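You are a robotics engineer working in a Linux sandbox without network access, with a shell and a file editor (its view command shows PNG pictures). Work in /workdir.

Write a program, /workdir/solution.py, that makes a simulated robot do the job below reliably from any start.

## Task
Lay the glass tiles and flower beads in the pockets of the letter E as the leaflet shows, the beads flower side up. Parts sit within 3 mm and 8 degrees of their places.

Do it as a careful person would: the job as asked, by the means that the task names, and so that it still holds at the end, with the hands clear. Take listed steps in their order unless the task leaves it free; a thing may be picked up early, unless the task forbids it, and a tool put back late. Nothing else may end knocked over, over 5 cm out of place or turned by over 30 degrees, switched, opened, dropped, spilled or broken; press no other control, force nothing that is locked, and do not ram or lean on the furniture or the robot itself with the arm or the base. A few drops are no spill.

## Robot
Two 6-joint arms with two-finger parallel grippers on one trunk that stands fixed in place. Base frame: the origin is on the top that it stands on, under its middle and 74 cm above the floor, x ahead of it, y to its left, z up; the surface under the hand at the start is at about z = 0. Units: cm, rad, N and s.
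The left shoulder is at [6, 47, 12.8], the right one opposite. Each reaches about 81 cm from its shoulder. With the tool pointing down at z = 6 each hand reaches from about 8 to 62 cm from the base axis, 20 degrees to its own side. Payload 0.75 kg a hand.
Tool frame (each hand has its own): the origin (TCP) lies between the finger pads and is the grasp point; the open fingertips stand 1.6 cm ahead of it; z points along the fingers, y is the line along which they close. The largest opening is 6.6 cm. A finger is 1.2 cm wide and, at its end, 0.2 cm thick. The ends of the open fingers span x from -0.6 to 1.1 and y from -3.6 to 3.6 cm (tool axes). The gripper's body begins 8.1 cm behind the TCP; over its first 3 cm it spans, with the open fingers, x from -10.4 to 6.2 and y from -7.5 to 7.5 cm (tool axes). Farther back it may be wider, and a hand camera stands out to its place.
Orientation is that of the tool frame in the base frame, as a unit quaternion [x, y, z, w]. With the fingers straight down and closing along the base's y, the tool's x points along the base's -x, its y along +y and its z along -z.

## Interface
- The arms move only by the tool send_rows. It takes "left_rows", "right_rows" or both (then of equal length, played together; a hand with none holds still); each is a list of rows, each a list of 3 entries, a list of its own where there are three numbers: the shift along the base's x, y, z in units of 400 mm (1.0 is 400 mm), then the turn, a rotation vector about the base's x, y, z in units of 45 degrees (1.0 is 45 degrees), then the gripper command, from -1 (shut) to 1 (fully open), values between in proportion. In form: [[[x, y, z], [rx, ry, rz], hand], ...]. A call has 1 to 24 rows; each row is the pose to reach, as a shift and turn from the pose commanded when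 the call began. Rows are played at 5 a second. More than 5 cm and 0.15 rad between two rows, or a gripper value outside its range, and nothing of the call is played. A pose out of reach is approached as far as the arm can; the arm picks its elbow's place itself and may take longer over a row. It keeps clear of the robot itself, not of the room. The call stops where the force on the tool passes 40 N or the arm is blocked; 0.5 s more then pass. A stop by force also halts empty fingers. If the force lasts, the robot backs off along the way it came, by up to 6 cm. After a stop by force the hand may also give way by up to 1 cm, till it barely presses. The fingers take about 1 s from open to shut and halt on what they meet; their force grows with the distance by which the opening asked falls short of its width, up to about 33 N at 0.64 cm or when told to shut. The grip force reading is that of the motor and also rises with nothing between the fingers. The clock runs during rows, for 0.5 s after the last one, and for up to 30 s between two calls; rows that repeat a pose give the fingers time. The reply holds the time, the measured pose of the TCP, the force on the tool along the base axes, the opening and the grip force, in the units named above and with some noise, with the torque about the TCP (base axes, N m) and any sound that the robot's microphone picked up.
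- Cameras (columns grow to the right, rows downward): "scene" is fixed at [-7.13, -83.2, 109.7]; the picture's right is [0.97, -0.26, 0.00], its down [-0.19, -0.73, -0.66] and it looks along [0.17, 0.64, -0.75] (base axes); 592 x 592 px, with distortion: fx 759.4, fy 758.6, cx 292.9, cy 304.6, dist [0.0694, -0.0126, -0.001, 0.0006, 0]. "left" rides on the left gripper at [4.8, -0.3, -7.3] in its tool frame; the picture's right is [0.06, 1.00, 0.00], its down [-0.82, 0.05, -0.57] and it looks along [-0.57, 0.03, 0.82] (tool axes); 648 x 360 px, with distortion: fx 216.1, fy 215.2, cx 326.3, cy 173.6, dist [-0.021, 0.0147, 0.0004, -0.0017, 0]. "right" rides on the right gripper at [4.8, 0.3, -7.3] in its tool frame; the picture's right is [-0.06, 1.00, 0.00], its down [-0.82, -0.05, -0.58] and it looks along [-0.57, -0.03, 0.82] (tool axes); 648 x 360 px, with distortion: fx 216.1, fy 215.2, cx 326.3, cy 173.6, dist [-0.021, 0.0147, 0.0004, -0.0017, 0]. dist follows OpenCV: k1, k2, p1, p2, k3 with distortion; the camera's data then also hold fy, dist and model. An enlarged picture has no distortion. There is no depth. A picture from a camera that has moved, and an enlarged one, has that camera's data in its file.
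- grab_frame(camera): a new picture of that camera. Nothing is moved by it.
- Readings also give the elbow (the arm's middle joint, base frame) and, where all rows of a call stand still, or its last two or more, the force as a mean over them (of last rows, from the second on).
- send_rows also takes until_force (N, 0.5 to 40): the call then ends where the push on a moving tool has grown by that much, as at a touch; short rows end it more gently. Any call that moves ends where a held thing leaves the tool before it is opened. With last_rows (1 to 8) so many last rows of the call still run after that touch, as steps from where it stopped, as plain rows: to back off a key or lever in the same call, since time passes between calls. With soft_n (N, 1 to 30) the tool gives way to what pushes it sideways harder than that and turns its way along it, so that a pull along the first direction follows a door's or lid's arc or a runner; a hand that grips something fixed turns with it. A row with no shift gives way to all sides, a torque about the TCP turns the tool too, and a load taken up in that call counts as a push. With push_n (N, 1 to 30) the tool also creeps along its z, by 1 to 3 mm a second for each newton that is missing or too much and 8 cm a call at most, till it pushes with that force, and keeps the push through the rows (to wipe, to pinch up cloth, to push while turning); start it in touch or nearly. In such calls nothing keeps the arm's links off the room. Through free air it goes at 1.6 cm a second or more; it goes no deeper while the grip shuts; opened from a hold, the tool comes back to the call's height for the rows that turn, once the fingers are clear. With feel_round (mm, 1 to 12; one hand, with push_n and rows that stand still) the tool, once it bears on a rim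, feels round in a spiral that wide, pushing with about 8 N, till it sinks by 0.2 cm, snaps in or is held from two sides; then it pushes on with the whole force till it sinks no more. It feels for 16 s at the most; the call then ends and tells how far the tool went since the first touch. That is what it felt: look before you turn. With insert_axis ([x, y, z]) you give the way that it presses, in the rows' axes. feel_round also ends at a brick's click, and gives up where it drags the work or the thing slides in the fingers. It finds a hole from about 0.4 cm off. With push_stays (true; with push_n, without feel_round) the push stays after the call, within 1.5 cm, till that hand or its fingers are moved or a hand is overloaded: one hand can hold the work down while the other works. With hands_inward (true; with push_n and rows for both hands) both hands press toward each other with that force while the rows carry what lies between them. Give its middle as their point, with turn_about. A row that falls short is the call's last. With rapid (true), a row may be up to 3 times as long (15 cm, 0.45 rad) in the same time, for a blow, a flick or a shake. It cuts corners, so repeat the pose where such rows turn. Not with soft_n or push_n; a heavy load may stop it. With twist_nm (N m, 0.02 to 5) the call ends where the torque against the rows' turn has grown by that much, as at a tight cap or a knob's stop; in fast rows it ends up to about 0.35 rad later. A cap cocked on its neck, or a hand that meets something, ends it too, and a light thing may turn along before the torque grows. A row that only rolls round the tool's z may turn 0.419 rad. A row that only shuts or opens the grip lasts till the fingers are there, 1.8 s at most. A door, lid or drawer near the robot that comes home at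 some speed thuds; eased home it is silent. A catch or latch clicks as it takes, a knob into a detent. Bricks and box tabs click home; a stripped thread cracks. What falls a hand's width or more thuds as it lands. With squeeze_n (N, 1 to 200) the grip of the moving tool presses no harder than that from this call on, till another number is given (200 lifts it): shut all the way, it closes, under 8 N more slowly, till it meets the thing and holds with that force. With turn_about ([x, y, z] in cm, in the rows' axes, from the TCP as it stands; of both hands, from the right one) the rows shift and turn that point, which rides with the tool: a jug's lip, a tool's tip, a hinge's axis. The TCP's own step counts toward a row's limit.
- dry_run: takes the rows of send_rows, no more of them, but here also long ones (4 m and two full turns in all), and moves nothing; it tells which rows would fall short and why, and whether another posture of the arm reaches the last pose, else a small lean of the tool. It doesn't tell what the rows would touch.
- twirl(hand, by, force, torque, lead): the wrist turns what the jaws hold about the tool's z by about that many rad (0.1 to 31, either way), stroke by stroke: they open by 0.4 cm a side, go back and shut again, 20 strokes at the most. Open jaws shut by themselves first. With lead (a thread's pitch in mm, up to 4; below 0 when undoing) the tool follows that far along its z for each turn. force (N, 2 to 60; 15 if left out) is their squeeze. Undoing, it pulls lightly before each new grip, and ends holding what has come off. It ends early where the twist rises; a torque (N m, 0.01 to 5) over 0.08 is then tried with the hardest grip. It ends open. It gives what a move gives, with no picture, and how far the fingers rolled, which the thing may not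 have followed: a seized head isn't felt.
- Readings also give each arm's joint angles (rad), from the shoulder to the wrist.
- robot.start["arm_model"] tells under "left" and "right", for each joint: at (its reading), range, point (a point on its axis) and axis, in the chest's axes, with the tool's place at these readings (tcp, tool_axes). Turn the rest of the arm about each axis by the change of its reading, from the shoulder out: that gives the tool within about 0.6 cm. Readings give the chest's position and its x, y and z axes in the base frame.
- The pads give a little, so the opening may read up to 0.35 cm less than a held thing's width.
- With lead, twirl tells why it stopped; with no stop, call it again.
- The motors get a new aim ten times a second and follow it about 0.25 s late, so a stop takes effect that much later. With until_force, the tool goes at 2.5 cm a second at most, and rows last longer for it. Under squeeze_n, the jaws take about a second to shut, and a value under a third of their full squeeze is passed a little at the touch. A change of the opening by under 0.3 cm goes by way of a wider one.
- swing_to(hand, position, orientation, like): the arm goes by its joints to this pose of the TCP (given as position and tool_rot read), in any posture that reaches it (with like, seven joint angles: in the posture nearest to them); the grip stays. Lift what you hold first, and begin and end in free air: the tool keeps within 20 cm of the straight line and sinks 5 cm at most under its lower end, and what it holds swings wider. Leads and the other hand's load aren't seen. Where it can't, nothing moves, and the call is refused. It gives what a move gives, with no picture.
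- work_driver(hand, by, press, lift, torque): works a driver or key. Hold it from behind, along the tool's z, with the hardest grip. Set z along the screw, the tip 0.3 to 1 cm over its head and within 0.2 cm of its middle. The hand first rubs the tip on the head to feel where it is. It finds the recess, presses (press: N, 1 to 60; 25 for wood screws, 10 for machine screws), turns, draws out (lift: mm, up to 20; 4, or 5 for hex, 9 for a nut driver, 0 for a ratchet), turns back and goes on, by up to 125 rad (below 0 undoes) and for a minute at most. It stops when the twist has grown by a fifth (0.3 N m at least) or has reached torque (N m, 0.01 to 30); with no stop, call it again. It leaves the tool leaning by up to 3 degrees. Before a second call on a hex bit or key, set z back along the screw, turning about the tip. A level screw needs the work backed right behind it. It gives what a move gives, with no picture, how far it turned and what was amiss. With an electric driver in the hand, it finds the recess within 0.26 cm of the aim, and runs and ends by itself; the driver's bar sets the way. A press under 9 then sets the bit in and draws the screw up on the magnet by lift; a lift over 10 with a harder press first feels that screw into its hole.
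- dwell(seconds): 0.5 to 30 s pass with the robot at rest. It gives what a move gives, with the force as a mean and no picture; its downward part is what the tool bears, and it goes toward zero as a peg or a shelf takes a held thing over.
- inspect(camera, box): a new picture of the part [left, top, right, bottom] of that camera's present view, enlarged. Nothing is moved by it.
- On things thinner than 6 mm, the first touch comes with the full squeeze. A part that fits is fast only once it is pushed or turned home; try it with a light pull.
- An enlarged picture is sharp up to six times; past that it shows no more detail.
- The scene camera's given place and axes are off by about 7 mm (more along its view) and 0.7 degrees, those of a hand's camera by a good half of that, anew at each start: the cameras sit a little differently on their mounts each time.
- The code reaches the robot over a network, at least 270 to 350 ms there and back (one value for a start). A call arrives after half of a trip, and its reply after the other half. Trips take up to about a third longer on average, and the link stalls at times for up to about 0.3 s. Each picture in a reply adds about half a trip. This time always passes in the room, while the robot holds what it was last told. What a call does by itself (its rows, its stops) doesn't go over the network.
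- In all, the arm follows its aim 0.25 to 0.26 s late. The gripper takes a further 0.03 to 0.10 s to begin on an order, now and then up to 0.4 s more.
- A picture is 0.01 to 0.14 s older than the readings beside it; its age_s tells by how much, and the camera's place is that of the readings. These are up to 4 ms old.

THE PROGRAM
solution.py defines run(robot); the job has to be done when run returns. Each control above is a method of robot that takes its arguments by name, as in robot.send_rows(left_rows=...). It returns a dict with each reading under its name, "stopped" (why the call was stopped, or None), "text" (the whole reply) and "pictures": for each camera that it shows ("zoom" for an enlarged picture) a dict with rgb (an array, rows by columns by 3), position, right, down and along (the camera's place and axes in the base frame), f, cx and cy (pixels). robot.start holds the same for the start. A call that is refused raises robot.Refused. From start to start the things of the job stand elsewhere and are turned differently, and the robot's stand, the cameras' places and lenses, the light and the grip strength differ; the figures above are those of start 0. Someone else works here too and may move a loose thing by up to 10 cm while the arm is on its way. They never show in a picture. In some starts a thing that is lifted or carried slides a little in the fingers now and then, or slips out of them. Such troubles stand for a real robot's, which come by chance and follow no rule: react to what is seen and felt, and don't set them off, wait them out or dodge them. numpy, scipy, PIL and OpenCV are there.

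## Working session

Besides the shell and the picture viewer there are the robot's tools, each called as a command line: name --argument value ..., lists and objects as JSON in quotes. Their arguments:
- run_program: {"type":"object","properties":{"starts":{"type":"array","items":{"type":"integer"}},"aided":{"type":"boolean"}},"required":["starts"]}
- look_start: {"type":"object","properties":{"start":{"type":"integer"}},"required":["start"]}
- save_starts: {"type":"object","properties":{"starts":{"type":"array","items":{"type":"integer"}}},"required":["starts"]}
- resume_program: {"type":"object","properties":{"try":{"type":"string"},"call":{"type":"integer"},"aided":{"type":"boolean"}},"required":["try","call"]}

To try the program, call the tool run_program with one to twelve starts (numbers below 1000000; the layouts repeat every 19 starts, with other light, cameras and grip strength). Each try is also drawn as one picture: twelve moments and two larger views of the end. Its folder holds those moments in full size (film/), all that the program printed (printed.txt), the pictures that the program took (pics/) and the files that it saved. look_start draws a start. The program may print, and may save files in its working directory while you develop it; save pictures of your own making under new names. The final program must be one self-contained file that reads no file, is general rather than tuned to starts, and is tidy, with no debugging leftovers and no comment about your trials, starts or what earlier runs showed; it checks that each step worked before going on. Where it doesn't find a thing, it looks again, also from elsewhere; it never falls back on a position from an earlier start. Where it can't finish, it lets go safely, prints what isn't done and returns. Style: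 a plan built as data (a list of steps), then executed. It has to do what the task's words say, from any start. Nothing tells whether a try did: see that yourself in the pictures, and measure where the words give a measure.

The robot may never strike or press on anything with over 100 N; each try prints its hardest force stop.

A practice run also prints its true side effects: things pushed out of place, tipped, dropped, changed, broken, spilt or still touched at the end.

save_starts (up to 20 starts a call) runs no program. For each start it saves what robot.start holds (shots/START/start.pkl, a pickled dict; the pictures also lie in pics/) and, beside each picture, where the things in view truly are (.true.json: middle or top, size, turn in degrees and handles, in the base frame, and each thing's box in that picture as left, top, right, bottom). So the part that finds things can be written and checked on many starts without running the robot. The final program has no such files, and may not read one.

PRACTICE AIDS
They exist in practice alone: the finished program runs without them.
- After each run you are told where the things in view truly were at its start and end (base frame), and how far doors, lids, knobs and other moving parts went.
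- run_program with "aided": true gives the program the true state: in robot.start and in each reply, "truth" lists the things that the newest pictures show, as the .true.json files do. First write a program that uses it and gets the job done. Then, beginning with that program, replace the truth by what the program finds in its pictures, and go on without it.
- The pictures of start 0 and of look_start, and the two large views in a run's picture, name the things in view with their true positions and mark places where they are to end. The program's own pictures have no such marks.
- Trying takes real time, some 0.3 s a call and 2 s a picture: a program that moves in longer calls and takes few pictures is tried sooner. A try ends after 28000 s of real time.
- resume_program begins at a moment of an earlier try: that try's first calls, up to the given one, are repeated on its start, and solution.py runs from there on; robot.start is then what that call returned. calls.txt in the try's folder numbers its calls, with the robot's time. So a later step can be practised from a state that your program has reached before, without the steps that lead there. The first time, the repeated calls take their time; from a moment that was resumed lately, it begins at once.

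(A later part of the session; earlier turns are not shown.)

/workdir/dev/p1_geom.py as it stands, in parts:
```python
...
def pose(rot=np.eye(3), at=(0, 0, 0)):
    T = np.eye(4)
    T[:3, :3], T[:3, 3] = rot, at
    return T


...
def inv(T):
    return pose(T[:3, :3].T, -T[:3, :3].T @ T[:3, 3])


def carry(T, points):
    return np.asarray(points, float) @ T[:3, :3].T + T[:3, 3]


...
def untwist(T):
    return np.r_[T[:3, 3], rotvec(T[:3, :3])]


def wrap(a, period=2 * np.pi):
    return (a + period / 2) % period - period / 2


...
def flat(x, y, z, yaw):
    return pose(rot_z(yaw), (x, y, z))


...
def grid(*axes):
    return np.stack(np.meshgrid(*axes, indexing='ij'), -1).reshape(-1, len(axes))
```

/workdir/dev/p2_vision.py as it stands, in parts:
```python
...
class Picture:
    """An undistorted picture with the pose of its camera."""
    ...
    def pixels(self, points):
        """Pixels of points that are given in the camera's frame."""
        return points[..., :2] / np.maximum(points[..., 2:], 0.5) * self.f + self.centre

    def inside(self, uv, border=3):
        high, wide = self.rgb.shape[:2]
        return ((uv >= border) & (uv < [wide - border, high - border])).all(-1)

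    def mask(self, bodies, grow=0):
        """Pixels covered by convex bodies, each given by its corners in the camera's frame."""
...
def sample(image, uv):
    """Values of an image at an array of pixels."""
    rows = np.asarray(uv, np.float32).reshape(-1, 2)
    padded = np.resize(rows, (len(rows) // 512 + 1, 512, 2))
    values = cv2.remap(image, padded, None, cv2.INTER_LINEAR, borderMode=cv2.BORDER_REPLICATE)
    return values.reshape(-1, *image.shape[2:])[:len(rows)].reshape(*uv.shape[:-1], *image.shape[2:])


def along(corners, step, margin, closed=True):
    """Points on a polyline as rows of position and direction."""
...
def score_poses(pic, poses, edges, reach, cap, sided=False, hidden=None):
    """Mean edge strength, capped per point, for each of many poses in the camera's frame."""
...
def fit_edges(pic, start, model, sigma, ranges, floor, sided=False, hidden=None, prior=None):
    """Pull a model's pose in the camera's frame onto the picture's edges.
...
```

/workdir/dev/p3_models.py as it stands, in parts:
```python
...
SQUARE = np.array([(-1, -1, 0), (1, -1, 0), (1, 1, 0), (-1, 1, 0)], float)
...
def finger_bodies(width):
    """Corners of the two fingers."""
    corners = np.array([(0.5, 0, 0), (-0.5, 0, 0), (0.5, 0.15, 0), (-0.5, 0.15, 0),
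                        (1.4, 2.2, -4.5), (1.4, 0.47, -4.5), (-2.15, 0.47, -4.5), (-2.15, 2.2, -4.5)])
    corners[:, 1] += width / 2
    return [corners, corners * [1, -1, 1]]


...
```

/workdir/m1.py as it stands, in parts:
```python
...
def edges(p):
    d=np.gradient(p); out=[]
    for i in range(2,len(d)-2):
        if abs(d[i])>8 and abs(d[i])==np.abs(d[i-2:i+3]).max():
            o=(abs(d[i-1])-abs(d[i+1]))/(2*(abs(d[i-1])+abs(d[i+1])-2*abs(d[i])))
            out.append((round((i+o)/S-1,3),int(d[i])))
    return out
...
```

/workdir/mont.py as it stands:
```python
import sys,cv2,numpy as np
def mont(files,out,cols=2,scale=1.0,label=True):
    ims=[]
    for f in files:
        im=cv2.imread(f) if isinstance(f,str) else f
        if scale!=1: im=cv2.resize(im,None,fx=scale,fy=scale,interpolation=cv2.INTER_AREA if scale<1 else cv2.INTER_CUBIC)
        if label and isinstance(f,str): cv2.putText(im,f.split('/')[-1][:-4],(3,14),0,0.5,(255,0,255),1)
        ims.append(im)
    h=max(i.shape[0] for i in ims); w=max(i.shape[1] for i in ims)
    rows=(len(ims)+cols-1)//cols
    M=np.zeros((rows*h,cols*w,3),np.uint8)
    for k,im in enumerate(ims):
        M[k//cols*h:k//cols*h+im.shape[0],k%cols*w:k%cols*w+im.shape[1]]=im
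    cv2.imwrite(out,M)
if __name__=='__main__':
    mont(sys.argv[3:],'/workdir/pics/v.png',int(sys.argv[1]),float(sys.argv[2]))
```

View /workdir/pics/v.png

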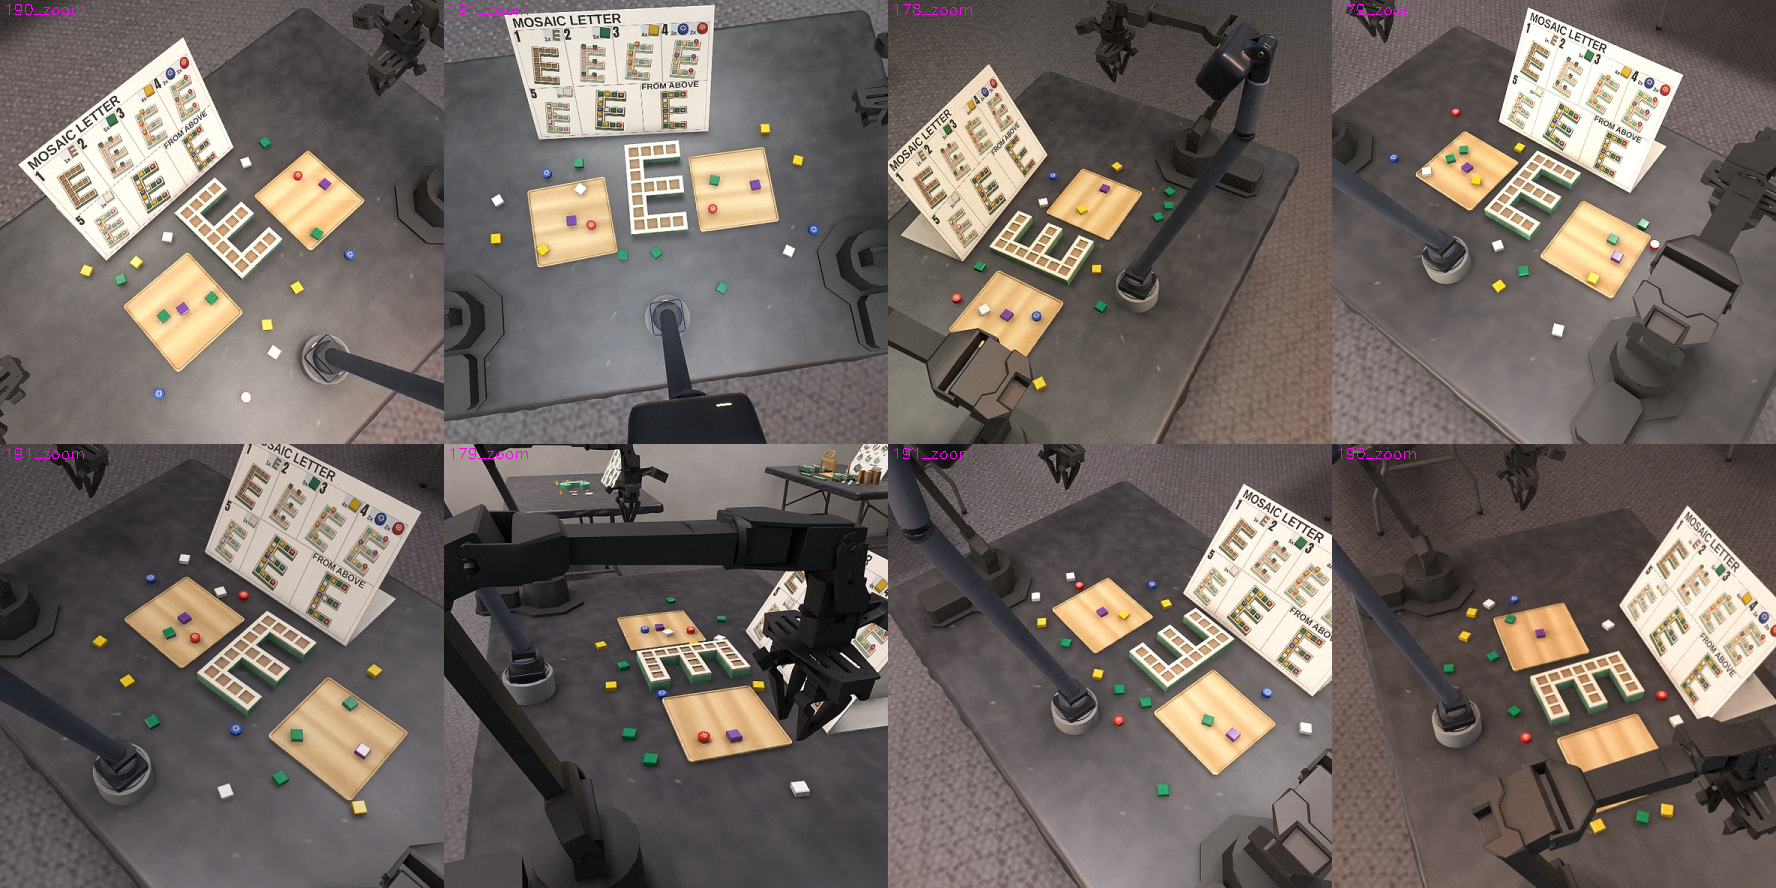

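```bash
cd /workdir; cat > dev/v2.py <<'EOF'
import pickle,sys,glob,cv2,numpy as np
sys.path.insert(0,'/workdir')
from mont import mont
L=[e for r in sorted(glob.glob('runs/007_*')) for e in pickle.load(open(r+'/log.pkl','rb'))]
tag=sys.argv[1]; sel=[e for e in L if e['tag']==tag]; print(len(sel))
idx=[int(a) for a in sys.argv[2:]]
mont([sel[i]['rgb'][60:300,200:450,::-1].copy() for i in idx],'pics/v.png',4,1.8)
EOF
python3 dev/v2.py down 0 1 2 4 7 8 12 16 20 24 31 40
```

```text
48
```

View /workdir/pics/v.png

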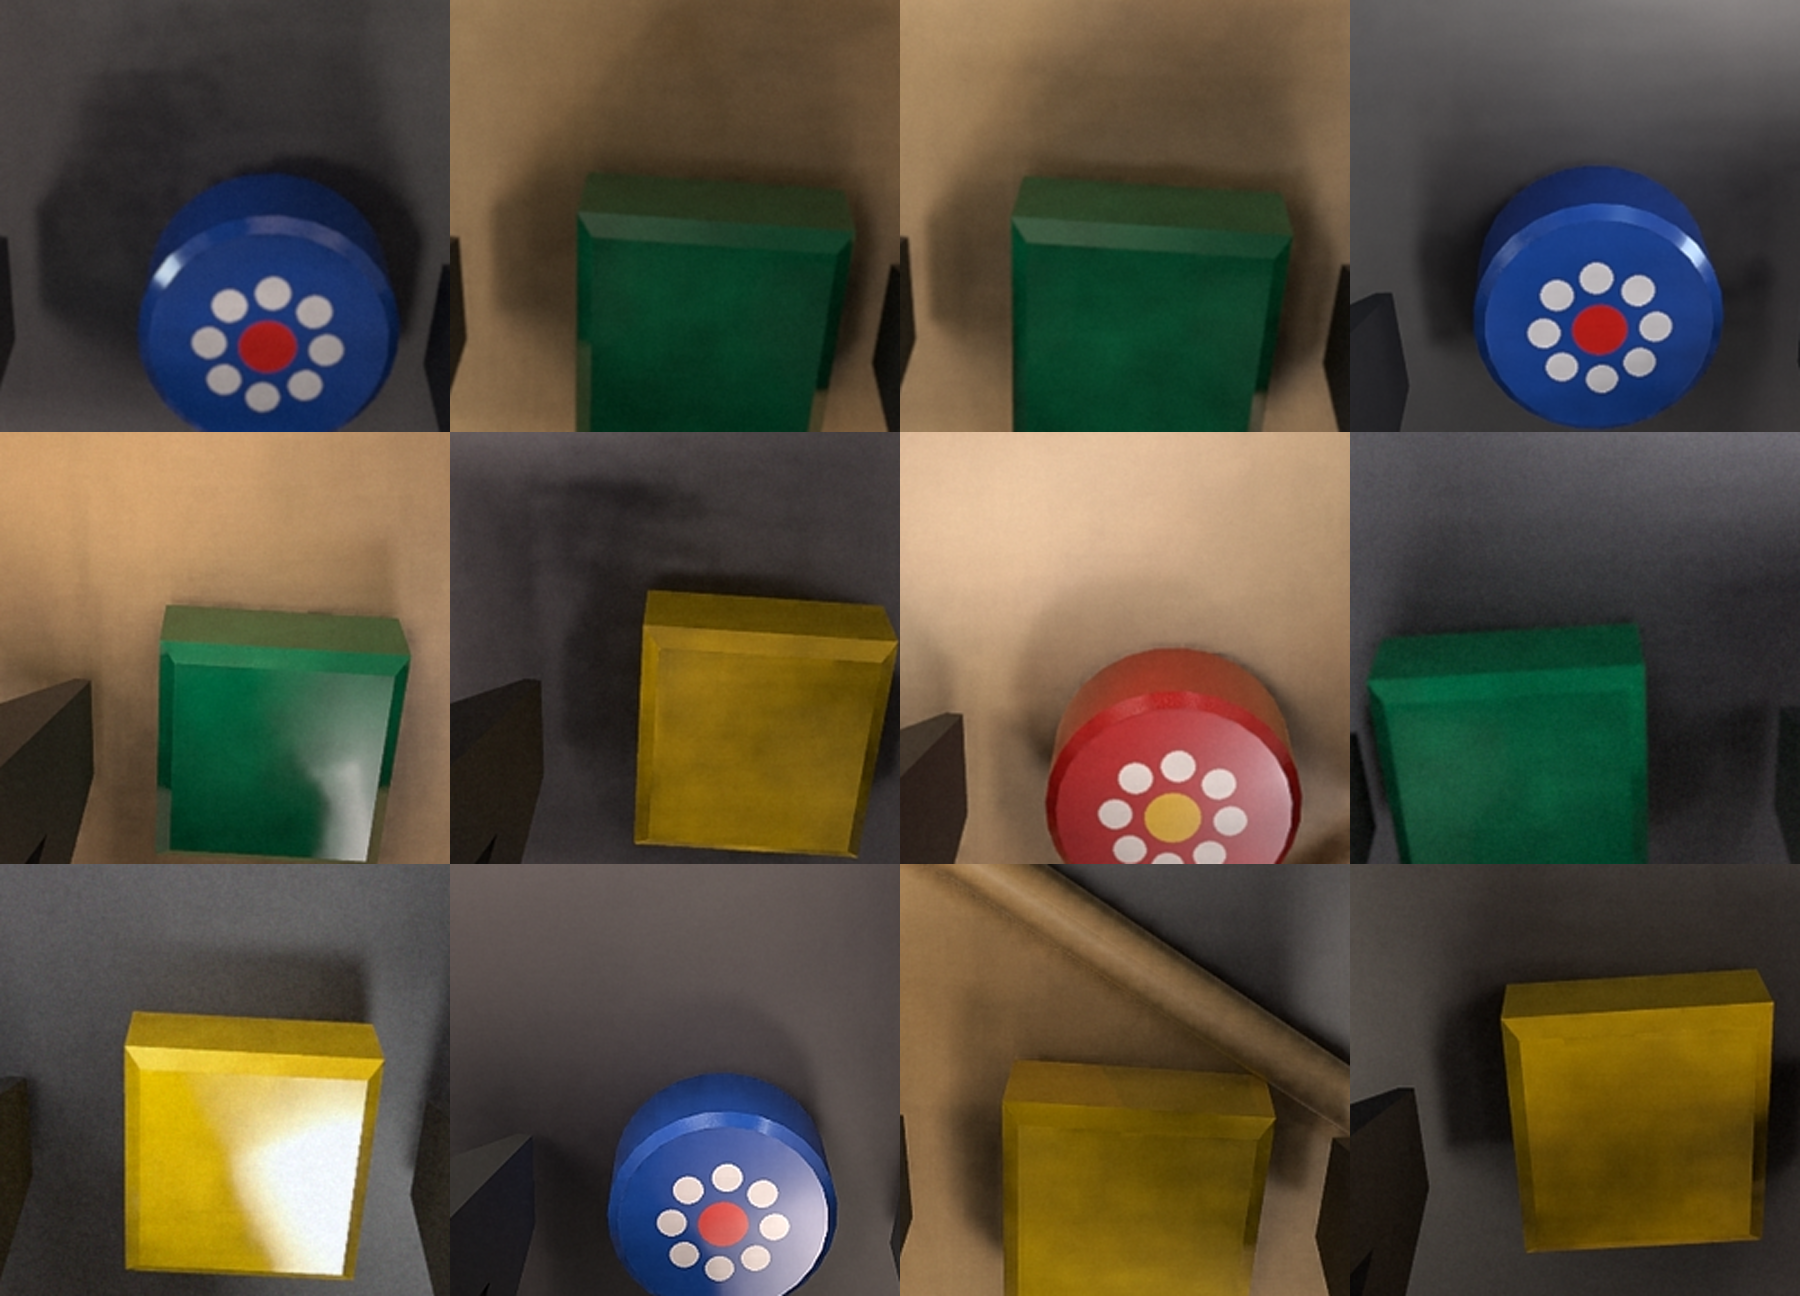

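```bash
cd /workdir; cat > dev/lib.py <<'EOF'
import pickle,sys,time,glob,os
PARTS=os.environ.get('PARTS','p0_head p1_geom p2_vision p3_models').split()
for p in PARTS: exec(compile(open(f'/workdir/dev/{p}.py').read(),f'/workdir/dev/{p}.py','exec'))
sys.path.insert(0,'/workdir')
from mont import mont
np.set_printoptions(precision=2,suppress=True,linewidth=200)
def draw(pic,T,edges,im=None,col=(255,0,255),r=10):
    im=pic.rgb[...,::-1].copy() if im is None else im
    P=carry(T,edges[:,:3])
    for u in pic.pixels(P[P[:,2]>1]):
        if abs(u).max()<2000: cv2.circle(im,(int(u[0]*16),int(u[1]*16)),r,col,-1,cv2.LINE_AA,4)
    return im
def topic(e):
    T=e['pose']
    pic=Picture(dict(rgb=e['rgb'],f=e['f'],cx=e['centre'][0],cy=e['centre'][1],right=T[:3,0],down=T[:3,1],along=T[:3,2],position=T[:3,3]))
    if 'tic' in e:
        pic.fingers=[carry(e['tic'],b) for b in finger_bodies(e['width'])]; pic.tip=e['tip']; pic.tool=e['tool']
    return pic
def load(pat='runs/007_*'):
    L=[]
    for r in sorted(glob.glob('/workdir/'+pat)):
        for e in pickle.load(open(r+'/log.pkl','rb')): e['run']=r.split('start')[-1]; L.append(e)
    return L
EOF
cat > dev/t2.py <<'EOF'
exec(open('/workdir/dev/lib.py').read())
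L=load()
def part_model(round_,bw,bh,half=1.1,H=1.2):
    n=32 if round_ else 4
    a=(np.arange(n)+0.5)*2*np.pi/n; ring=np.c_[np.cos(a),np.sin(a),0*a]*(1 if round_ else 2**.5)
    rows=[]
    step,margin=(0.3,0) if round_ else (0.12,0.12)
    for r,z,k in ((half,0,0),(half,H-bh,1),(half-bw,H,2)):
        e=along(ring*r+[0,0,z],step,margin); rows.append(np.c_[e,np.cross(e[:,3:],[0,0,1]),np.full(len(e),k)])
    E=np.vstack(rows)
    def model(T):
        v=inv(T)[:3,3]-E[:,:3]; v/=np.linalg.norm(v,axis=1,keepdims=True)
        side=(v*E[:,6:9]).sum(1); bev=(side*bh+v[:,2]*bw)/np.hypot(bw,bh)
        keep=np.where(E[:,9]==0,side>0.15,np.where(E[:,9]==1,bev>0.1,True))
        return E[keep,:6]
    return model
for kind in ('tile','bead'):
  sel=[e for e in L if e['tag']=='down' and kind in e['truth']['name']]
  data=[]
  for e in sel:
    pic=topic(e); t=e['truth']; c=np.array(t['centre'])
    G=inv(pic.pose)@flat(c[0],c[1],c[2]-.6,np.radians(t['yaw']))
    m=part_model(kind=='bead',.14,.14); hid=pic.mask(pic.fingers,3)
    sp=np.arange(-.8,.81,.08)
    poses=np.array([G@flat(*g) for g in grid(sp,sp,[-.4,0,.4],[-.04,0,.04] if kind=='tile' else [0])])
    s=score_poses(pic,poses,m(G)[::2],3,.3,False,hid)
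    sig=[1,1,1,.01,.01,.1 if kind=='tile' else 1e-4]
    f=fit_edges(pic,poses[np.argmax(s)],m,sig,(6,4,3,2),.03,False,hid)
    print(e['run'],e['side'],f.found,'%.2f'%f.share,untwist(inv(G)@f.pose)*[1,1,1,57,57,57],f.spread[:3]*10)
    if f.share>.6: data.append((pic,f.pose,hid,sig))
  for bw in (.1,.12,.14,.16):
    print(kind,bw,[round(np.mean([score_poses(p,(g:=fit_edges(p,T,m,sig,(3,2,2),.03,False,h)).pose[None],m(g.pose),1,.15,False,h)[0] for p,T,h,sig in data]),3) for bh in (.1,.12,.14,.16,.18,.2) for m in [part_model(kind=='bead',bw,bh)]])
EOF
python3 dev/t2.py
```

```text
1 left 120 0.78 [-0.28  0.02 -0.06 -0.46 -0.14  0.11] [0.07 0.09 0.13]
1 left 119 0.77 [ 0.27 -0.06 -0.03  0.25 -0.04  0.23] [0.07 0.11 0.13]
1 right 139 0.90 [-0.1   0.3  -0.2   0.8   0.43 -1.25] [0.07 0.09 0.13]
12 left 124 0.81 [-0.1   0.01 -0.05  0.44 -0.05  0.1 ] [0.08 0.11 0.16]
12 left 132 0.86 [ 0.05 -0.13  0.01  0.19  0.13  0.01] [0.11 0.08 0.15]
12 right 107 0.69 [-0.07 -0.32 -0.05  0.07 -0.46 -0.48] [0.11 0.07 0.15]
12 right 124 0.81 [-0.17  0.06 -0.05  0.26  0.07  0.1 ] [0.07 0.12 0.16]
12 right 128 0.83 [-0.35 -0.26 -0.05  0.02  0.33 -0.48] [0.08 0.08 0.14]
15 left 7 0.06 [-0.88 -0.24 -0.44  0.03 -0.01  0.97] [0.12 0.33 0.49]
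15 left 149 0.97 [ 0.03  0.03  0.02 -0.01  0.14  0.01] [0.07 0.07 0.11]
15 right 122 0.79 [-0.33  0.54  0.17 -0.29  0.07  0.  ] [0.06 0.1  0.12]
15 right 118 0.77 [ 0.5  -0.21  0.03 -0.23  0.05 -0.32] [0.08 0.1  0.14]
15 right 121 0.79 [ 0.51 -0.21  0.05 -0.51 -0.04 -0.13] [0.08 0.08 0.13]
17 left 139 0.90 [-0.03 -0.03  0.06 -0.14  0.04 -0.23] [0.08 0.08 0.13]
17 left 120 0.78 [ 0.22 -0.03  0.11 -0.16  0.29 -0.04] [0.08 0.13 0.18]
17 right 127 0.82 [-0.26  0.08  0.17 -0.05  0.24 -0.24] [0.07 0.07 0.11]
17 right 97 0.63 [-0.07  0.07 -0.09 -0.14  0.06 -1.01] [0.13 0.07 0.17]
30 left 132 0.86 [-0.2   0.14  0.14  0.02 -0.02 -0.01] [0.11 0.07 0.15]
30 left 119 0.77 [0.16 0.17 0.06 0.21 0.16 0.59] [0.08 0.12 0.16]
30 right 125 0.81 [ 0.23 -0.1   0.02  0.15 -0.17 -0.05] [0.12 0.08 0.16]
30 right 130 0.84 [-0.12  0.18 -0.03 -0.   -0.18 -0.69] [0.1  0.07 0.14]
4 left 117 0.76 [-0.31 -0.19 -0.03 -0.07  0.17 -0.43] [0.09 0.07 0.12]
4 left 137 0.89 [ 0.59 -0.03  0.02  0.05 -0.11 -0.51] [0.07 0.06 0.1 ]
4 right 121 0.79 [-0.06 -0.05  0.05 -0.18  0.07  0.34] [0.07 0.1  0.13]
4 right 119 0.77 [ 0.05 -0.13  0.08 -0.27  0.04  0.18] [0.07 0.1  0.13]
4 right 106 0.69 [-0.22  0.29  0.13 -0.53 -0.01 -0.47] [0.07 0.12 0.15]
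5 left 134 0.87 [-0.13 -0.06  0.02 -0.05  0.23 -0.57] [0.08 0.07 0.11]
5 left 127 0.82 [ 0.17  0.08 -0.   -0.18 -0.25 -0.58] [0.07 0.07 0.11]
5 right 120 0.78 [-0.12 -0.06  0.03 -0.09 -0.08 -0.66] [0.08 0.1  0.14]
5 right 121 0.79 [ 0.01 -0.05  0.06 -0.12  0.05 -0.01] [0.08 0.1  0.14]
5 right 123 0.80 [-0.09 -0.03  0.03  0.24  0.01 -0.35] [0.07 0.09 0.13]
9 left 122 0.79 [ 0.19  0.1  -0.12  0.08 -0.27 -0.49] [0.15 0.07 0.2 ]
9 left 9 0.07 [-0.83  0.34 -0.49 -0.14  0.02 -0.63] [0.27 0.48 1.03]
9 left 129 0.84 [-0.09 -0.3  -0.02  0.01 -0.26 -0.39] [0.08 0.07 0.13]
9 right 136 0.88 [ 0.17 -0.15  0.11 -0.02  0.04 -0.49] [0.07 0.1  0.14]
9 right 117 0.76 [ 0.02  0.4   0.15 -0.03  0.08  0.24] [0.08 0.13 0.17]
tile 0.1 [np.float32(0.682), np.float32(0.67), np.float32(0.651), np.float32(0.652), np.float32(0.664), np.float32(0.671)]
tile 0.12 [np.float32(0.743), np.float32(0.761), np.float32(0.777), np.float32(0.777), np.float32(0.776), np.float32(0.777)]
tile 0.14 [np.float32(0.763), np.float32(0.787), np.float32(0.802), np.float32(0.81), np.float32(0.802), np.float32(0.779)]
tile 0.16 [np.float32(0.689), np.float32(0.714), np.float32(0.737), np.float32(0.749), np.float32(0.753), np.float32(0.745)]
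1 left 34 0.46 [-0.04  0.4   0.02 -0.28 -0.24 -0.  ] [0.18 0.09 0.26]
1 right 34 0.47 [-0.29  0.21 -0.14  0.07  0.22  0.  ] [0.1  0.19 0.28]
1 right 32 0.44 [ 0.06  0.29 -0.04 -0.31 -0.06  0.  ] [0.1  0.18 0.26]
12 left 44 0.59 [-0.04  0.05  0.03 -0.15  0.18  0.  ] [0.19 0.09 0.25]
15 left 37 0.50 [ 0.1  -0.06 -0.    0.17 -0.42 -0.  ] [0.17 0.08 0.23]
17 left 40 0.55 [-0.04 -0.    0.27  0.23  0.14 -0.  ] [0.18 0.1  0.27]
17 right 35 0.47 [-0.16 -0.07  0.13 -0.08  0.14  0.  ] [0.21 0.09 0.28]
30 left 39 0.53 [ 0.07 -0.02  0.25 -0.06  0.15  0.  ] [0.22 0.09 0.3 ]
30 right 44 0.60 [ 0.16  0.    0.09 -0.02 -0.65  0.  ] [0.16 0.09 0.25]
4 left 40 0.55 [ 0.01  0.02  0.03 -0.06  0.07 -0.  ] [0.14 0.08 0.2 ]
5 left 13 0.18 [ 0.75  0.56 -0.46  0.02 -0.1   0.  ] [0.24 0.14 0.51]
9 right 32 0.43 [-0.19  0.06  0.29 -0.08 -0.12 -0.  ] [0.09 0.2  0.28]
bead 0.1 [np.float32(0.853), np.float32(0.858), np.float32(0.86), np.float32(0.855), np.float32(0.814), np.float32(0.776)]
bead 0.12 [np.float32(0.775), np.float32(0.777), np.float32(0.776), np.float32(0.779), np.float32(0.761), np.float32(0.758)]
bead 0.14 [np.float32(0.656), np.float32(0.678), np.float32(0.695), np.float32(0.704), np.float32(0.71), np.float32(0.7)]
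bead 0.16 [np.float32(0.532), np.float32(0.594), np.float32(0.629), np.float32(0.659), np.float32(0.679), np.float32(0.69)]
```

```bash
cd /workdir; python3 - <<'EOF'
s=open('dev/t2.py').read()
s=s.replace("m=part_model(kind=='bead',.14,.14)","m=part_model(kind=='bead',*((.135,.15) if kind=='tile' else (.095,.12)))")
s=s.replace("    print(e['run'],e['side'],f.found","    if kind=='bead':print(e['run'],e['side'],f.found")
s=s.replace("for bw in (.1,.12,.14,.16):","for bw in ((.125,.13,.135,.14,.145) if kind=='tile' else (.07,.08,.09,.1,.11)):")
s=s.replace("round(np.mean(","round(float(np.mean(").replace("in data]),3)","in data])),3)").replace("(.1,.12,.14,.16,.18,.2)","(.08,.1,.12,.13,.14,.15,.16,.17)")
s+='''
ims=[]
for pic,T,hid,sig in data:
    g=grid(np.arange(-1.2,1.2,.01),np.arange(-1.2,1.2,.01),[1.2]).reshape(240,240,3)
    ims.append(sample(pic.rgb,pic.pixels(carry(T,g)))[...,::-1].copy())
    r=np.hypot(g[...,0],g[...,1]); w=ims[-1].astype(float).min(2)
    print([int(w[(r>a)&(r<a+.04)].mean()) for a in np.arange(0,1,.04)])
mont(ims,'pics/v.png',6,1)
'''
open('dev/t2.py','w').write(s)
EOF
python3 dev/t2.py
```

```text
tile 0.125 [0.737, 0.757, 0.775, 0.786, 0.795, 0.795, 0.795, 0.796]
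tile 0.13 [0.738, 0.764, 0.783, 0.794, 0.803, 0.808, 0.804, 0.806]
tile 0.135 [0.74, 0.766, 0.787, 0.796, 0.805, 0.809, 0.809, 0.811]
tile 0.14 [0.734, 0.764, 0.787, 0.795, 0.802, 0.808, 0.811, 0.808]
tile 0.145 [0.723, 0.757, 0.78, 0.789, 0.795, 0.8, 0.805, 0.801]
1 left 56 0.80 [-0.03  0.42 -0.06  0.08  0.09 -0.  ] [0.18 0.08 0.22]
1 right 59 0.81 [-0.29  0.2  -0.19 -0.06  0.2   0.  ] [0.09 0.17 0.24]
1 right 62 0.85 [ 0.04  0.25 -0.2  -0.02  0.34  0.  ] [0.09 0.18 0.25]
12 left 57 0.79 [-0.03  0.05  0.01 -0.03  0.06  0.  ] [0.17 0.09 0.23]
15 left 57 0.83 [ 0.07 -0.06  0.   -0.02  0.13  0.  ] [0.15 0.08 0.2 ]
17 left 54 0.74 [ 0.01 -0.02  0.12  0.08  0.15 -0.  ] [0.19 0.09 0.26]
17 right 56 0.81 [-0.16 -0.06  0.12  0.09 -0.06  0.  ] [0.19 0.09 0.23]
30 left 57 0.81 [ 0.07 -0.01  0.2   0.11  0.13  0.  ] [0.19 0.09 0.25]
30 right 60 0.82 [ 0.16  0.    0.01 -0.09  0.03  0.  ] [0.17 0.09 0.23]
4 left 57 0.78 [ 0.01  0.03  0.01  0.01 -0.02  0.  ] [0.14 0.08 0.19]
5 left 15 0.21 [ 0.42  0.59 -0.66 -0.04  0.01 -0.  ] [0.25 0.13 0.48]
9 right 58 0.82 [-0.19  0.05  0.27 -0.14 -0.08 -0.  ] [0.08 0.18 0.22]
bead 0.07 [0.724, 0.721, 0.741, 0.76, 0.781, 0.793, 0.808, 0.818]
bead 0.08 [0.778, 0.801, 0.821, 0.83, 0.835, 0.838, 0.838, 0.841]
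bead 0.09 [0.8, 0.817, 0.831, 0.837, 0.838, 0.84, 0.843, 0.843]
bead 0.1 [0.797, 0.81, 0.821, 0.823, 0.827, 0.829, 0.823, 0.815]
bead 0.11 [0.782, 0.797, 0.801, 0.806, 0.806, 0.802, 0.797, 0.778]
[21, 21, 21, 21, 23, 33, 40, 25, 44, 97, 119, 124, 123, 112, 95, 64, 27, 22, 21, 22, 21, 22, 21, 22, 26]
[22, 22, 22, 22, 23, 35, 40, 22, 40, 106, 132, 137, 137, 125, 104, 63, 25, 22, 22, 22, 22, 23, 23, 23, 26]
[22, 22, 22, 22, 23, 36, 41, 23, 40, 108, 135, 140, 139, 126, 105, 64, 25, 23, 23, 23, 24, 24, 24, 24, 27]
[92, 92, 92, 92, 93, 99, 91, 95, 101, 133, 148, 152, 153, 148, 138, 119, 102, 102, 102, 101, 101, 100, 99, 99, 86]
[69, 70, 69, 69, 70, 78, 67, 71, 81, 129, 150, 154, 154, 145, 130, 101, 74, 72, 73, 72, 73, 73, 73, 73, 67]
[1, 1, 1, 1, 1, 13, 5, 12, 30, 89, 114, 119, 119, 107, 89, 55, 18, 15, 15, 15, 15, 16, 16, 16, 22]
[29, 31, 33, 38, 47, 68, 82, 70, 101, 163, 187, 192, 191, 180, 163, 129, 97, 93, 94, 95, 95, 95, 95, 96, 88]
[87, 86, 85, 85, 87, 96, 98, 93, 99, 149, 166, 169, 169, 160, 145, 113, 85, 85, 85, 85, 85, 85, 86, 86, 82]
[26, 26, 26, 26, 26, 40, 43, 31, 40, 106, 129, 134, 134, 123, 106, 71, 32, 31, 31, 31, 31, 31, 31, 32, 36]
[64, 63, 64, 64, 64, 72, 61, 67, 75, 122, 142, 147, 147, 138, 124, 95, 70, 69, 68, 68, 68, 68, 68, 68, 61]
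[25, 26, 25, 26, 28, 42, 51, 37, 62, 126, 149, 154, 154, 145, 130, 100, 69, 69, 71, 72, 74, 75, 76, 77, 74]
```

```bash
cd /workdir; python3 - <<'EOF'
import json,glob
for s in range(19):
    seen={}
    for c in ('scene','left','right'):
        for t in json.load(open(f'shots/{s}/pics/000_{c}.true.json'))['things']:
            if t['size'][0]>3: seen[(t['name'],tuple(t['centre']))]=(t['size'],t['yaw'])
    print(s,[(k[0][:12],k[1],v) for k,v in seen.items()])
EOF
cat > dev/v3.py <<'EOF'
exec(open('/workdir/dev/lib.py').read())
L=load(); ims=[]
for i,e in enumerate(L):
    if e['tag']=='held' and e['width']<1:
        ims+=[L[k]['rgb'][...,::-1].copy() for k in (i-3,i-2,i-1)]
mont(ims,'pics/v.png',3,.7)
EOF
python3 dev/v3.py
```

```text
0 [('pocketed ee ', (34.9, 6.2, 1.3), ([13.2, 22.2, 2.5], 92.0))]
1 [('pocketed ee ', (30.4, -3.8, 1.3), ([13.2, 22.2, 2.5], -86.0))]
2 [('pocketed ee ', (40.6, 0.4, 1.3), ([13.2, 22.2, 2.5], -81.0))]
3 [('pocketed ee ', (37.6, 8.7, 1.3), ([13.2, 22.2, 2.5], 91.0))]
4 [('pocketed ee ', (30.7, -1.6, 1.3), ([13.2, 22.2, 2.5], -93.0))]
5 [('pocketed ee ', (26.8, -0.2, 1.3), ([13.2, 22.2, 2.5], -88.0))]
6 [('pocketed ee ', (24.6, -10.4, 1.3), ([13.2, 22.2, 2.5], -90.0))]
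7 [('pocketed ee ', (36.6, 6.4, 1.3), ([13.2, 22.2, 2.5], -91.0))]
8 [('pocketed ee ', (33.0, 11.3, 1.3), ([13.2, 22.2, 2.5], -85.0))]
9 [('pocketed ee ', (26.6, -3.9, 1.3), ([13.2, 22.2, 2.5], -87.0))]
10 [('pocketed ee ', (34.0, 11.2, 1.3), ([13.2, 22.2, 2.5], 96.0))]
11 [('pocketed ee ', (30.0, 0.0, 1.3), ([13.2, 22.2, 2.5], -90.0))]
12 [('pocketed ee ', (35.7, 0.7, 1.3), ([13.2, 22.2, 2.5], -87.0))]
13 [('pocketed ee ', (25.0, 10.0, 1.3), ([13.2, 22.2, 2.5], -90.0))]
14 [('pocketed ee ', (30.0, -10.0, 1.3), ([13.2, 22.2, 2.5], -90.0))]
15 [('pocketed ee ', (35.0, 0.0, 1.3), ([13.2, 22.2, 2.5], -90.0))]
16 [('pocketed ee ', (24.1, -0.9, 1.3), ([13.2, 22.2, 2.5], -87.0)), ('leaflet', (49.1, 8.7, 13.3), ([42.0, 19.3, 26.5], -87.0))]
17 [('pocketed ee ', (30.8, -1.6, 1.3), ([13.2, 22.2, 2.5], 90.0))]
18 [('pocketed ee ', (38.2, 11.2, 1.3), ([13.2, 22.2, 2.5], -90.0))]
```

View /workdir/pics/v.png

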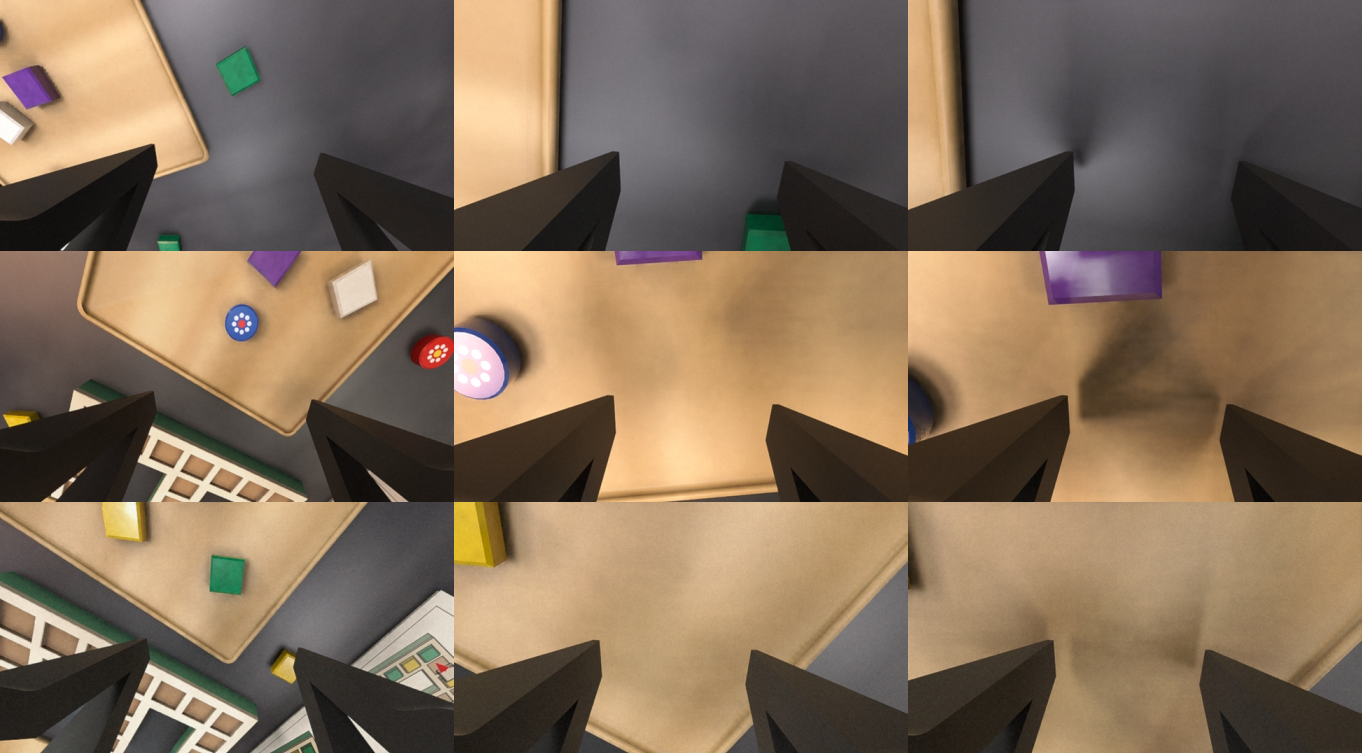

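```bash
cd /workdir; cat > dev/p3b_parts.py <<'EOF'


# ------------------------------------------------------------------ the parts

PART_HALF, PART_HIGH, BEVEL_HIGH = 1.1, 1.2, 0.155
HUES = {'red': 0, 'yellow': 48, 'green': 153, 'blue': 218, 'purple': 275}
BEADS = ('red', 'blue')


def circle(count):
    angles = (np.arange(count) + 0.5) * 2 * np.pi / count
    return np.c_[np.cos(angles), np.sin(angles), np.zeros(count)]


class Shape:
    """A prism with a bevelled top. Its frame lies in the middle of its underside."""

    def __init__(self, outline, bevel, margin):
        self.round = len(outline) > 4
        shoulder, top = PART_HIGH - BEVEL_HIGH, PART_HALF - bevel
        self.corners = np.vstack([outline * PART_HALF, outline * PART_HALF + [0, 0, PART_HIGH]])
        rings = [along(outline * half + [0, 0, z], 0.13, margin)
                 for half, z in ((PART_HALF, 0), (PART_HALF, shoulder), (top, PART_HIGH))]
        side = np.cross(rings[0][:, 3:], [0, 0, 1])
        slope = (side * BEVEL_HIGH + [0, 0, bevel]) / np.hypot(bevel, BEVEL_HIGH)
        up = np.tile([0, 0, 1], (len(side), 1))
        foot, middle, rim = (ring[:, :3] for ring in rings)
        self.lines = np.c_[np.vstack(rings), np.vstack([side, slope, up])]
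        self.skin = np.vstack([np.c_[0.3 * foot + 0.7 * middle, side], np.c_[(middle + rim) / 2, slope],
                               np.c_[rim * [0.8, 0.8, 1], up]])

    @staticmethod
    def facing(T, rows):
        """The rows of position and, last, face normal whose face is turned to the camera."""
        view = inv(T)[:3, 3] - rows[:, :3]
        return rows[(view * rows[:, -3:]).sum(1) > 0.12 * np.linalg.norm(view, axis=1)]

    def edges(self, T):
        return self.facing(T, self.lines)[:, :6]


TILE, BEAD = Shape(SQUARE, 0.135, 0.12), Shape(circle(48), 0.088, 0)


def shape_of(colour):
    return BEAD if colour in BEADS else TILE


def colour_of(rgb):
    """The colour of a set of pixels, judged by the most saturated: glare only bleaches."""
    rgb = rgb.astype(float) + 12
    saturation = 1 - rgb.min(1) / rgb.max(1)
    strong = np.median((rgb / rgb.max(1, keepdims=True))[saturation >= np.quantile(saturation, 0.7)], 0)
    hue, saturation, _ = cv2.cvtColor(np.float32([[strong]]), cv2.COLOR_RGB2HSV)[0, 0]
    name = min(HUES, key=lambda name: abs(wrap(hue - HUES[name], 360)))
    colour_of.last = hue, saturation
    return name if saturation > (0.55 if 12 < hue < 70 else 0.27) else 'white'


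def part_colour(pic, T, shape, hidden):
    uv = pic.pixels(carry(T, shape.facing(T, shape.skin)[:, :3]))
    uv = uv[pic.inside(uv) & (sample(hidden, uv) == 0)]
    return colour_of(sample(cv2.blur(pic.rgb, (2, 2)), uv)) if len(uv) > 10 else None


def fit_part(pic, guess, shape, span, sigma, hidden):
    """A part's pose in the camera's frame, searched within span (x, y, z, yaw) of a guess."""
    per_cm = pic.f / np.linalg.norm(guess[:3, 3])
    step = max(0.1, span[0] / 7)
    steps = step, step, 3 * step, 1.3 * step
    axes = [np.arange(-int(s / d), int(s / d) + 1) * d for s, d in zip(span, steps)]
    offsets = grid(*axes[:3], [0] if shape.round else axes[3])
    poses = np.tile(np.eye(4), (len(offsets), 1, 1))
    poses[:, :3, :3], poses[:, :3, 3] = Rotation.from_euler('z', offsets[:, 3:]).as_matrix(), offsets[:, :3]
    poses = guess @ poses
    ring = shape.lines[len(shape.lines) // 3:][::3, :6]
    reach = max(1.5, step * per_cm)
    scores = score_poses(pic, poses, ring, reach, 0.25, hidden=hidden)
    fits = []
    for _ in range(3):
        best = np.argmax(scores)
        scores[np.abs(offsets - offsets[best]).max(1) < 0.3] = -1
        ranges = [max(2, r * per_cm) for r in (0.2, 0.12, 0.06, 0.04)]
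        prior = guess @ flat(*offsets[best] * [1, 1, 0, 1])
        fits.append(fit_edges(pic, poses[best], shape.edges, sigma, ranges, 0.025, hidden=hidden, prior=prior))
    return max(fits, key=lambda fit: fit.found)


# ------------------------------------------------------------------ plans of the table

class Plan:
    """A picture laid out on a level plane, with the cells that it shows clearly."""

    def __init__(self, pic, z, cell, hidden):
        self.cell = cell
        xs, ys = np.arange(-16, 72, cell), np.arange(-64, 64, cell)
        self.points = grid(xs, ys, [z]).reshape(len(xs), len(ys), 3)
        local = carry(inv(pic.pose), self.points)
        uv, distance = pic.pixels(local), np.linalg.norm(local, axis=-1)
        self.seen = (pic.inside(uv) & (local[..., 2] > 1) & (sample(hidden, uv) == 0)
                     & (pic.pose[2, 3] - z > 0.36 * distance) & (pic.f > 4 * distance))
        self.rgb = sample(pic.rgb, uv)
        self.log = np.log(self.rgb.astype(np.float32) + 15)

    def index(self, xy):
        return tuple(np.clip(np.round((np.asarray(xy)[:2] - self.points[0, 0, :2]) / self.cell).astype(int),
                             0, np.array(self.seen.shape) - 1))

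    def disc(self, across):
        return cv2.getStructuringElement(cv2.MORPH_ELLIPSE, (2 * int(across / self.cell / 2) + 1,) * 2)

    def clear(self, margin):
        return cv2.erode(self.seen.astype(np.uint8), self.disc(2 * margin)) > 0

    def blobs(self):
        """Places and colours of the part-sized patches that stand out from the ground round them."""
        _, nearest = cv2.distanceTransformWithLabels((~self.seen).astype(np.uint8), cv2.DIST_L2, 3,
                                                     labelType=cv2.DIST_LABEL_PIXEL)
        ...
EOF
cat > dev/t3.py <<'EOF'
os_=__import__('os'); os_.environ['PARTS']='p0_head p1_geom p2_vision p3_models p3b_parts'
exec(open('/workdir/dev/lib.py').read())
L=load(); ims=[]
for e in L:
    if e['tag'] not in ('first','pre','down'): continue
    pic=topic(e); t=e['truth']; c=np.array(t['centre']); sh=BEAD if 'bead' in t['name'] else TILE
    G=inv(pic.pose)@flat(c[0]+.2,c[1]-.2,.2,np.radians(t['yaw'])+.5); hid=pic.mask(pic.fingers,3)
    t0=time.time()
    f=fit_part(pic,G,sh,(1,1,.4,.8),[1,1,.5,.01,.01,1 if sh is TILE else 1e-4],hid); t1=time.time()-t0
    col=part_colour(pic,f.pose,sh,hid)
    d=untwist(inv(flat(*c[:2],c[2]-.6,np.radians(t['yaw'])))@pic.pose@f.pose)*[1,1,1,57,57,57]
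    o=TILE if sh is BEAD else BEAD
    f2=fit_part(pic,G,o,(1,1,.4,.8),[1,1,.5,.01,.01,1 if o is TILE else 1e-4],hid)
    print(e['run'],e['tag'][:3],f.found,'%.2f %.2f'%(f.share,f2.share),d[[0,1,2,5]].round(1),col,'%.0f %.2f'%colour_of.last,end=' | ' if e['tag']!='down' else '\n')
print(t1)
EOF
python3 dev/t3.py
```

```text
Traceback (most recent call last):
  File "/workdir/dev/t3.py", line 2, in <module>
    exec(open('/workdir/dev/lib.py').read())
    ~~~~^^^^^^^^^^^^^^^^^^^^^^^^^^^^^^^^^^^^
  File "<string>", line 3, in <module>
  File "/workdir/dev/p3b_parts.py", line 42, in <module>
    TILE, BEAD = Shape(SQUARE, 0.135, 0.12), Shape(circle(48), 0.088, 0)
                 ~~~~~^^^^^^^^^^^^^^^^^^^^^
  File "/workdir/dev/p3b_parts.py", line 28, in __init__
    self.lines = np.c_[np.vstack(rings), np.vstack([side, slope, up])]
                 ~~~~~^^^^^^^^^^^^^^^^^^^^^^^^^^^^^^^^^^^^^^^^^^^^^^^^
ValueError: all the input array dimensions except for the concatenation axis must match exactly, but along dimension 0, the array at index 0 has size 184 and the array at index 1 has size 192
```

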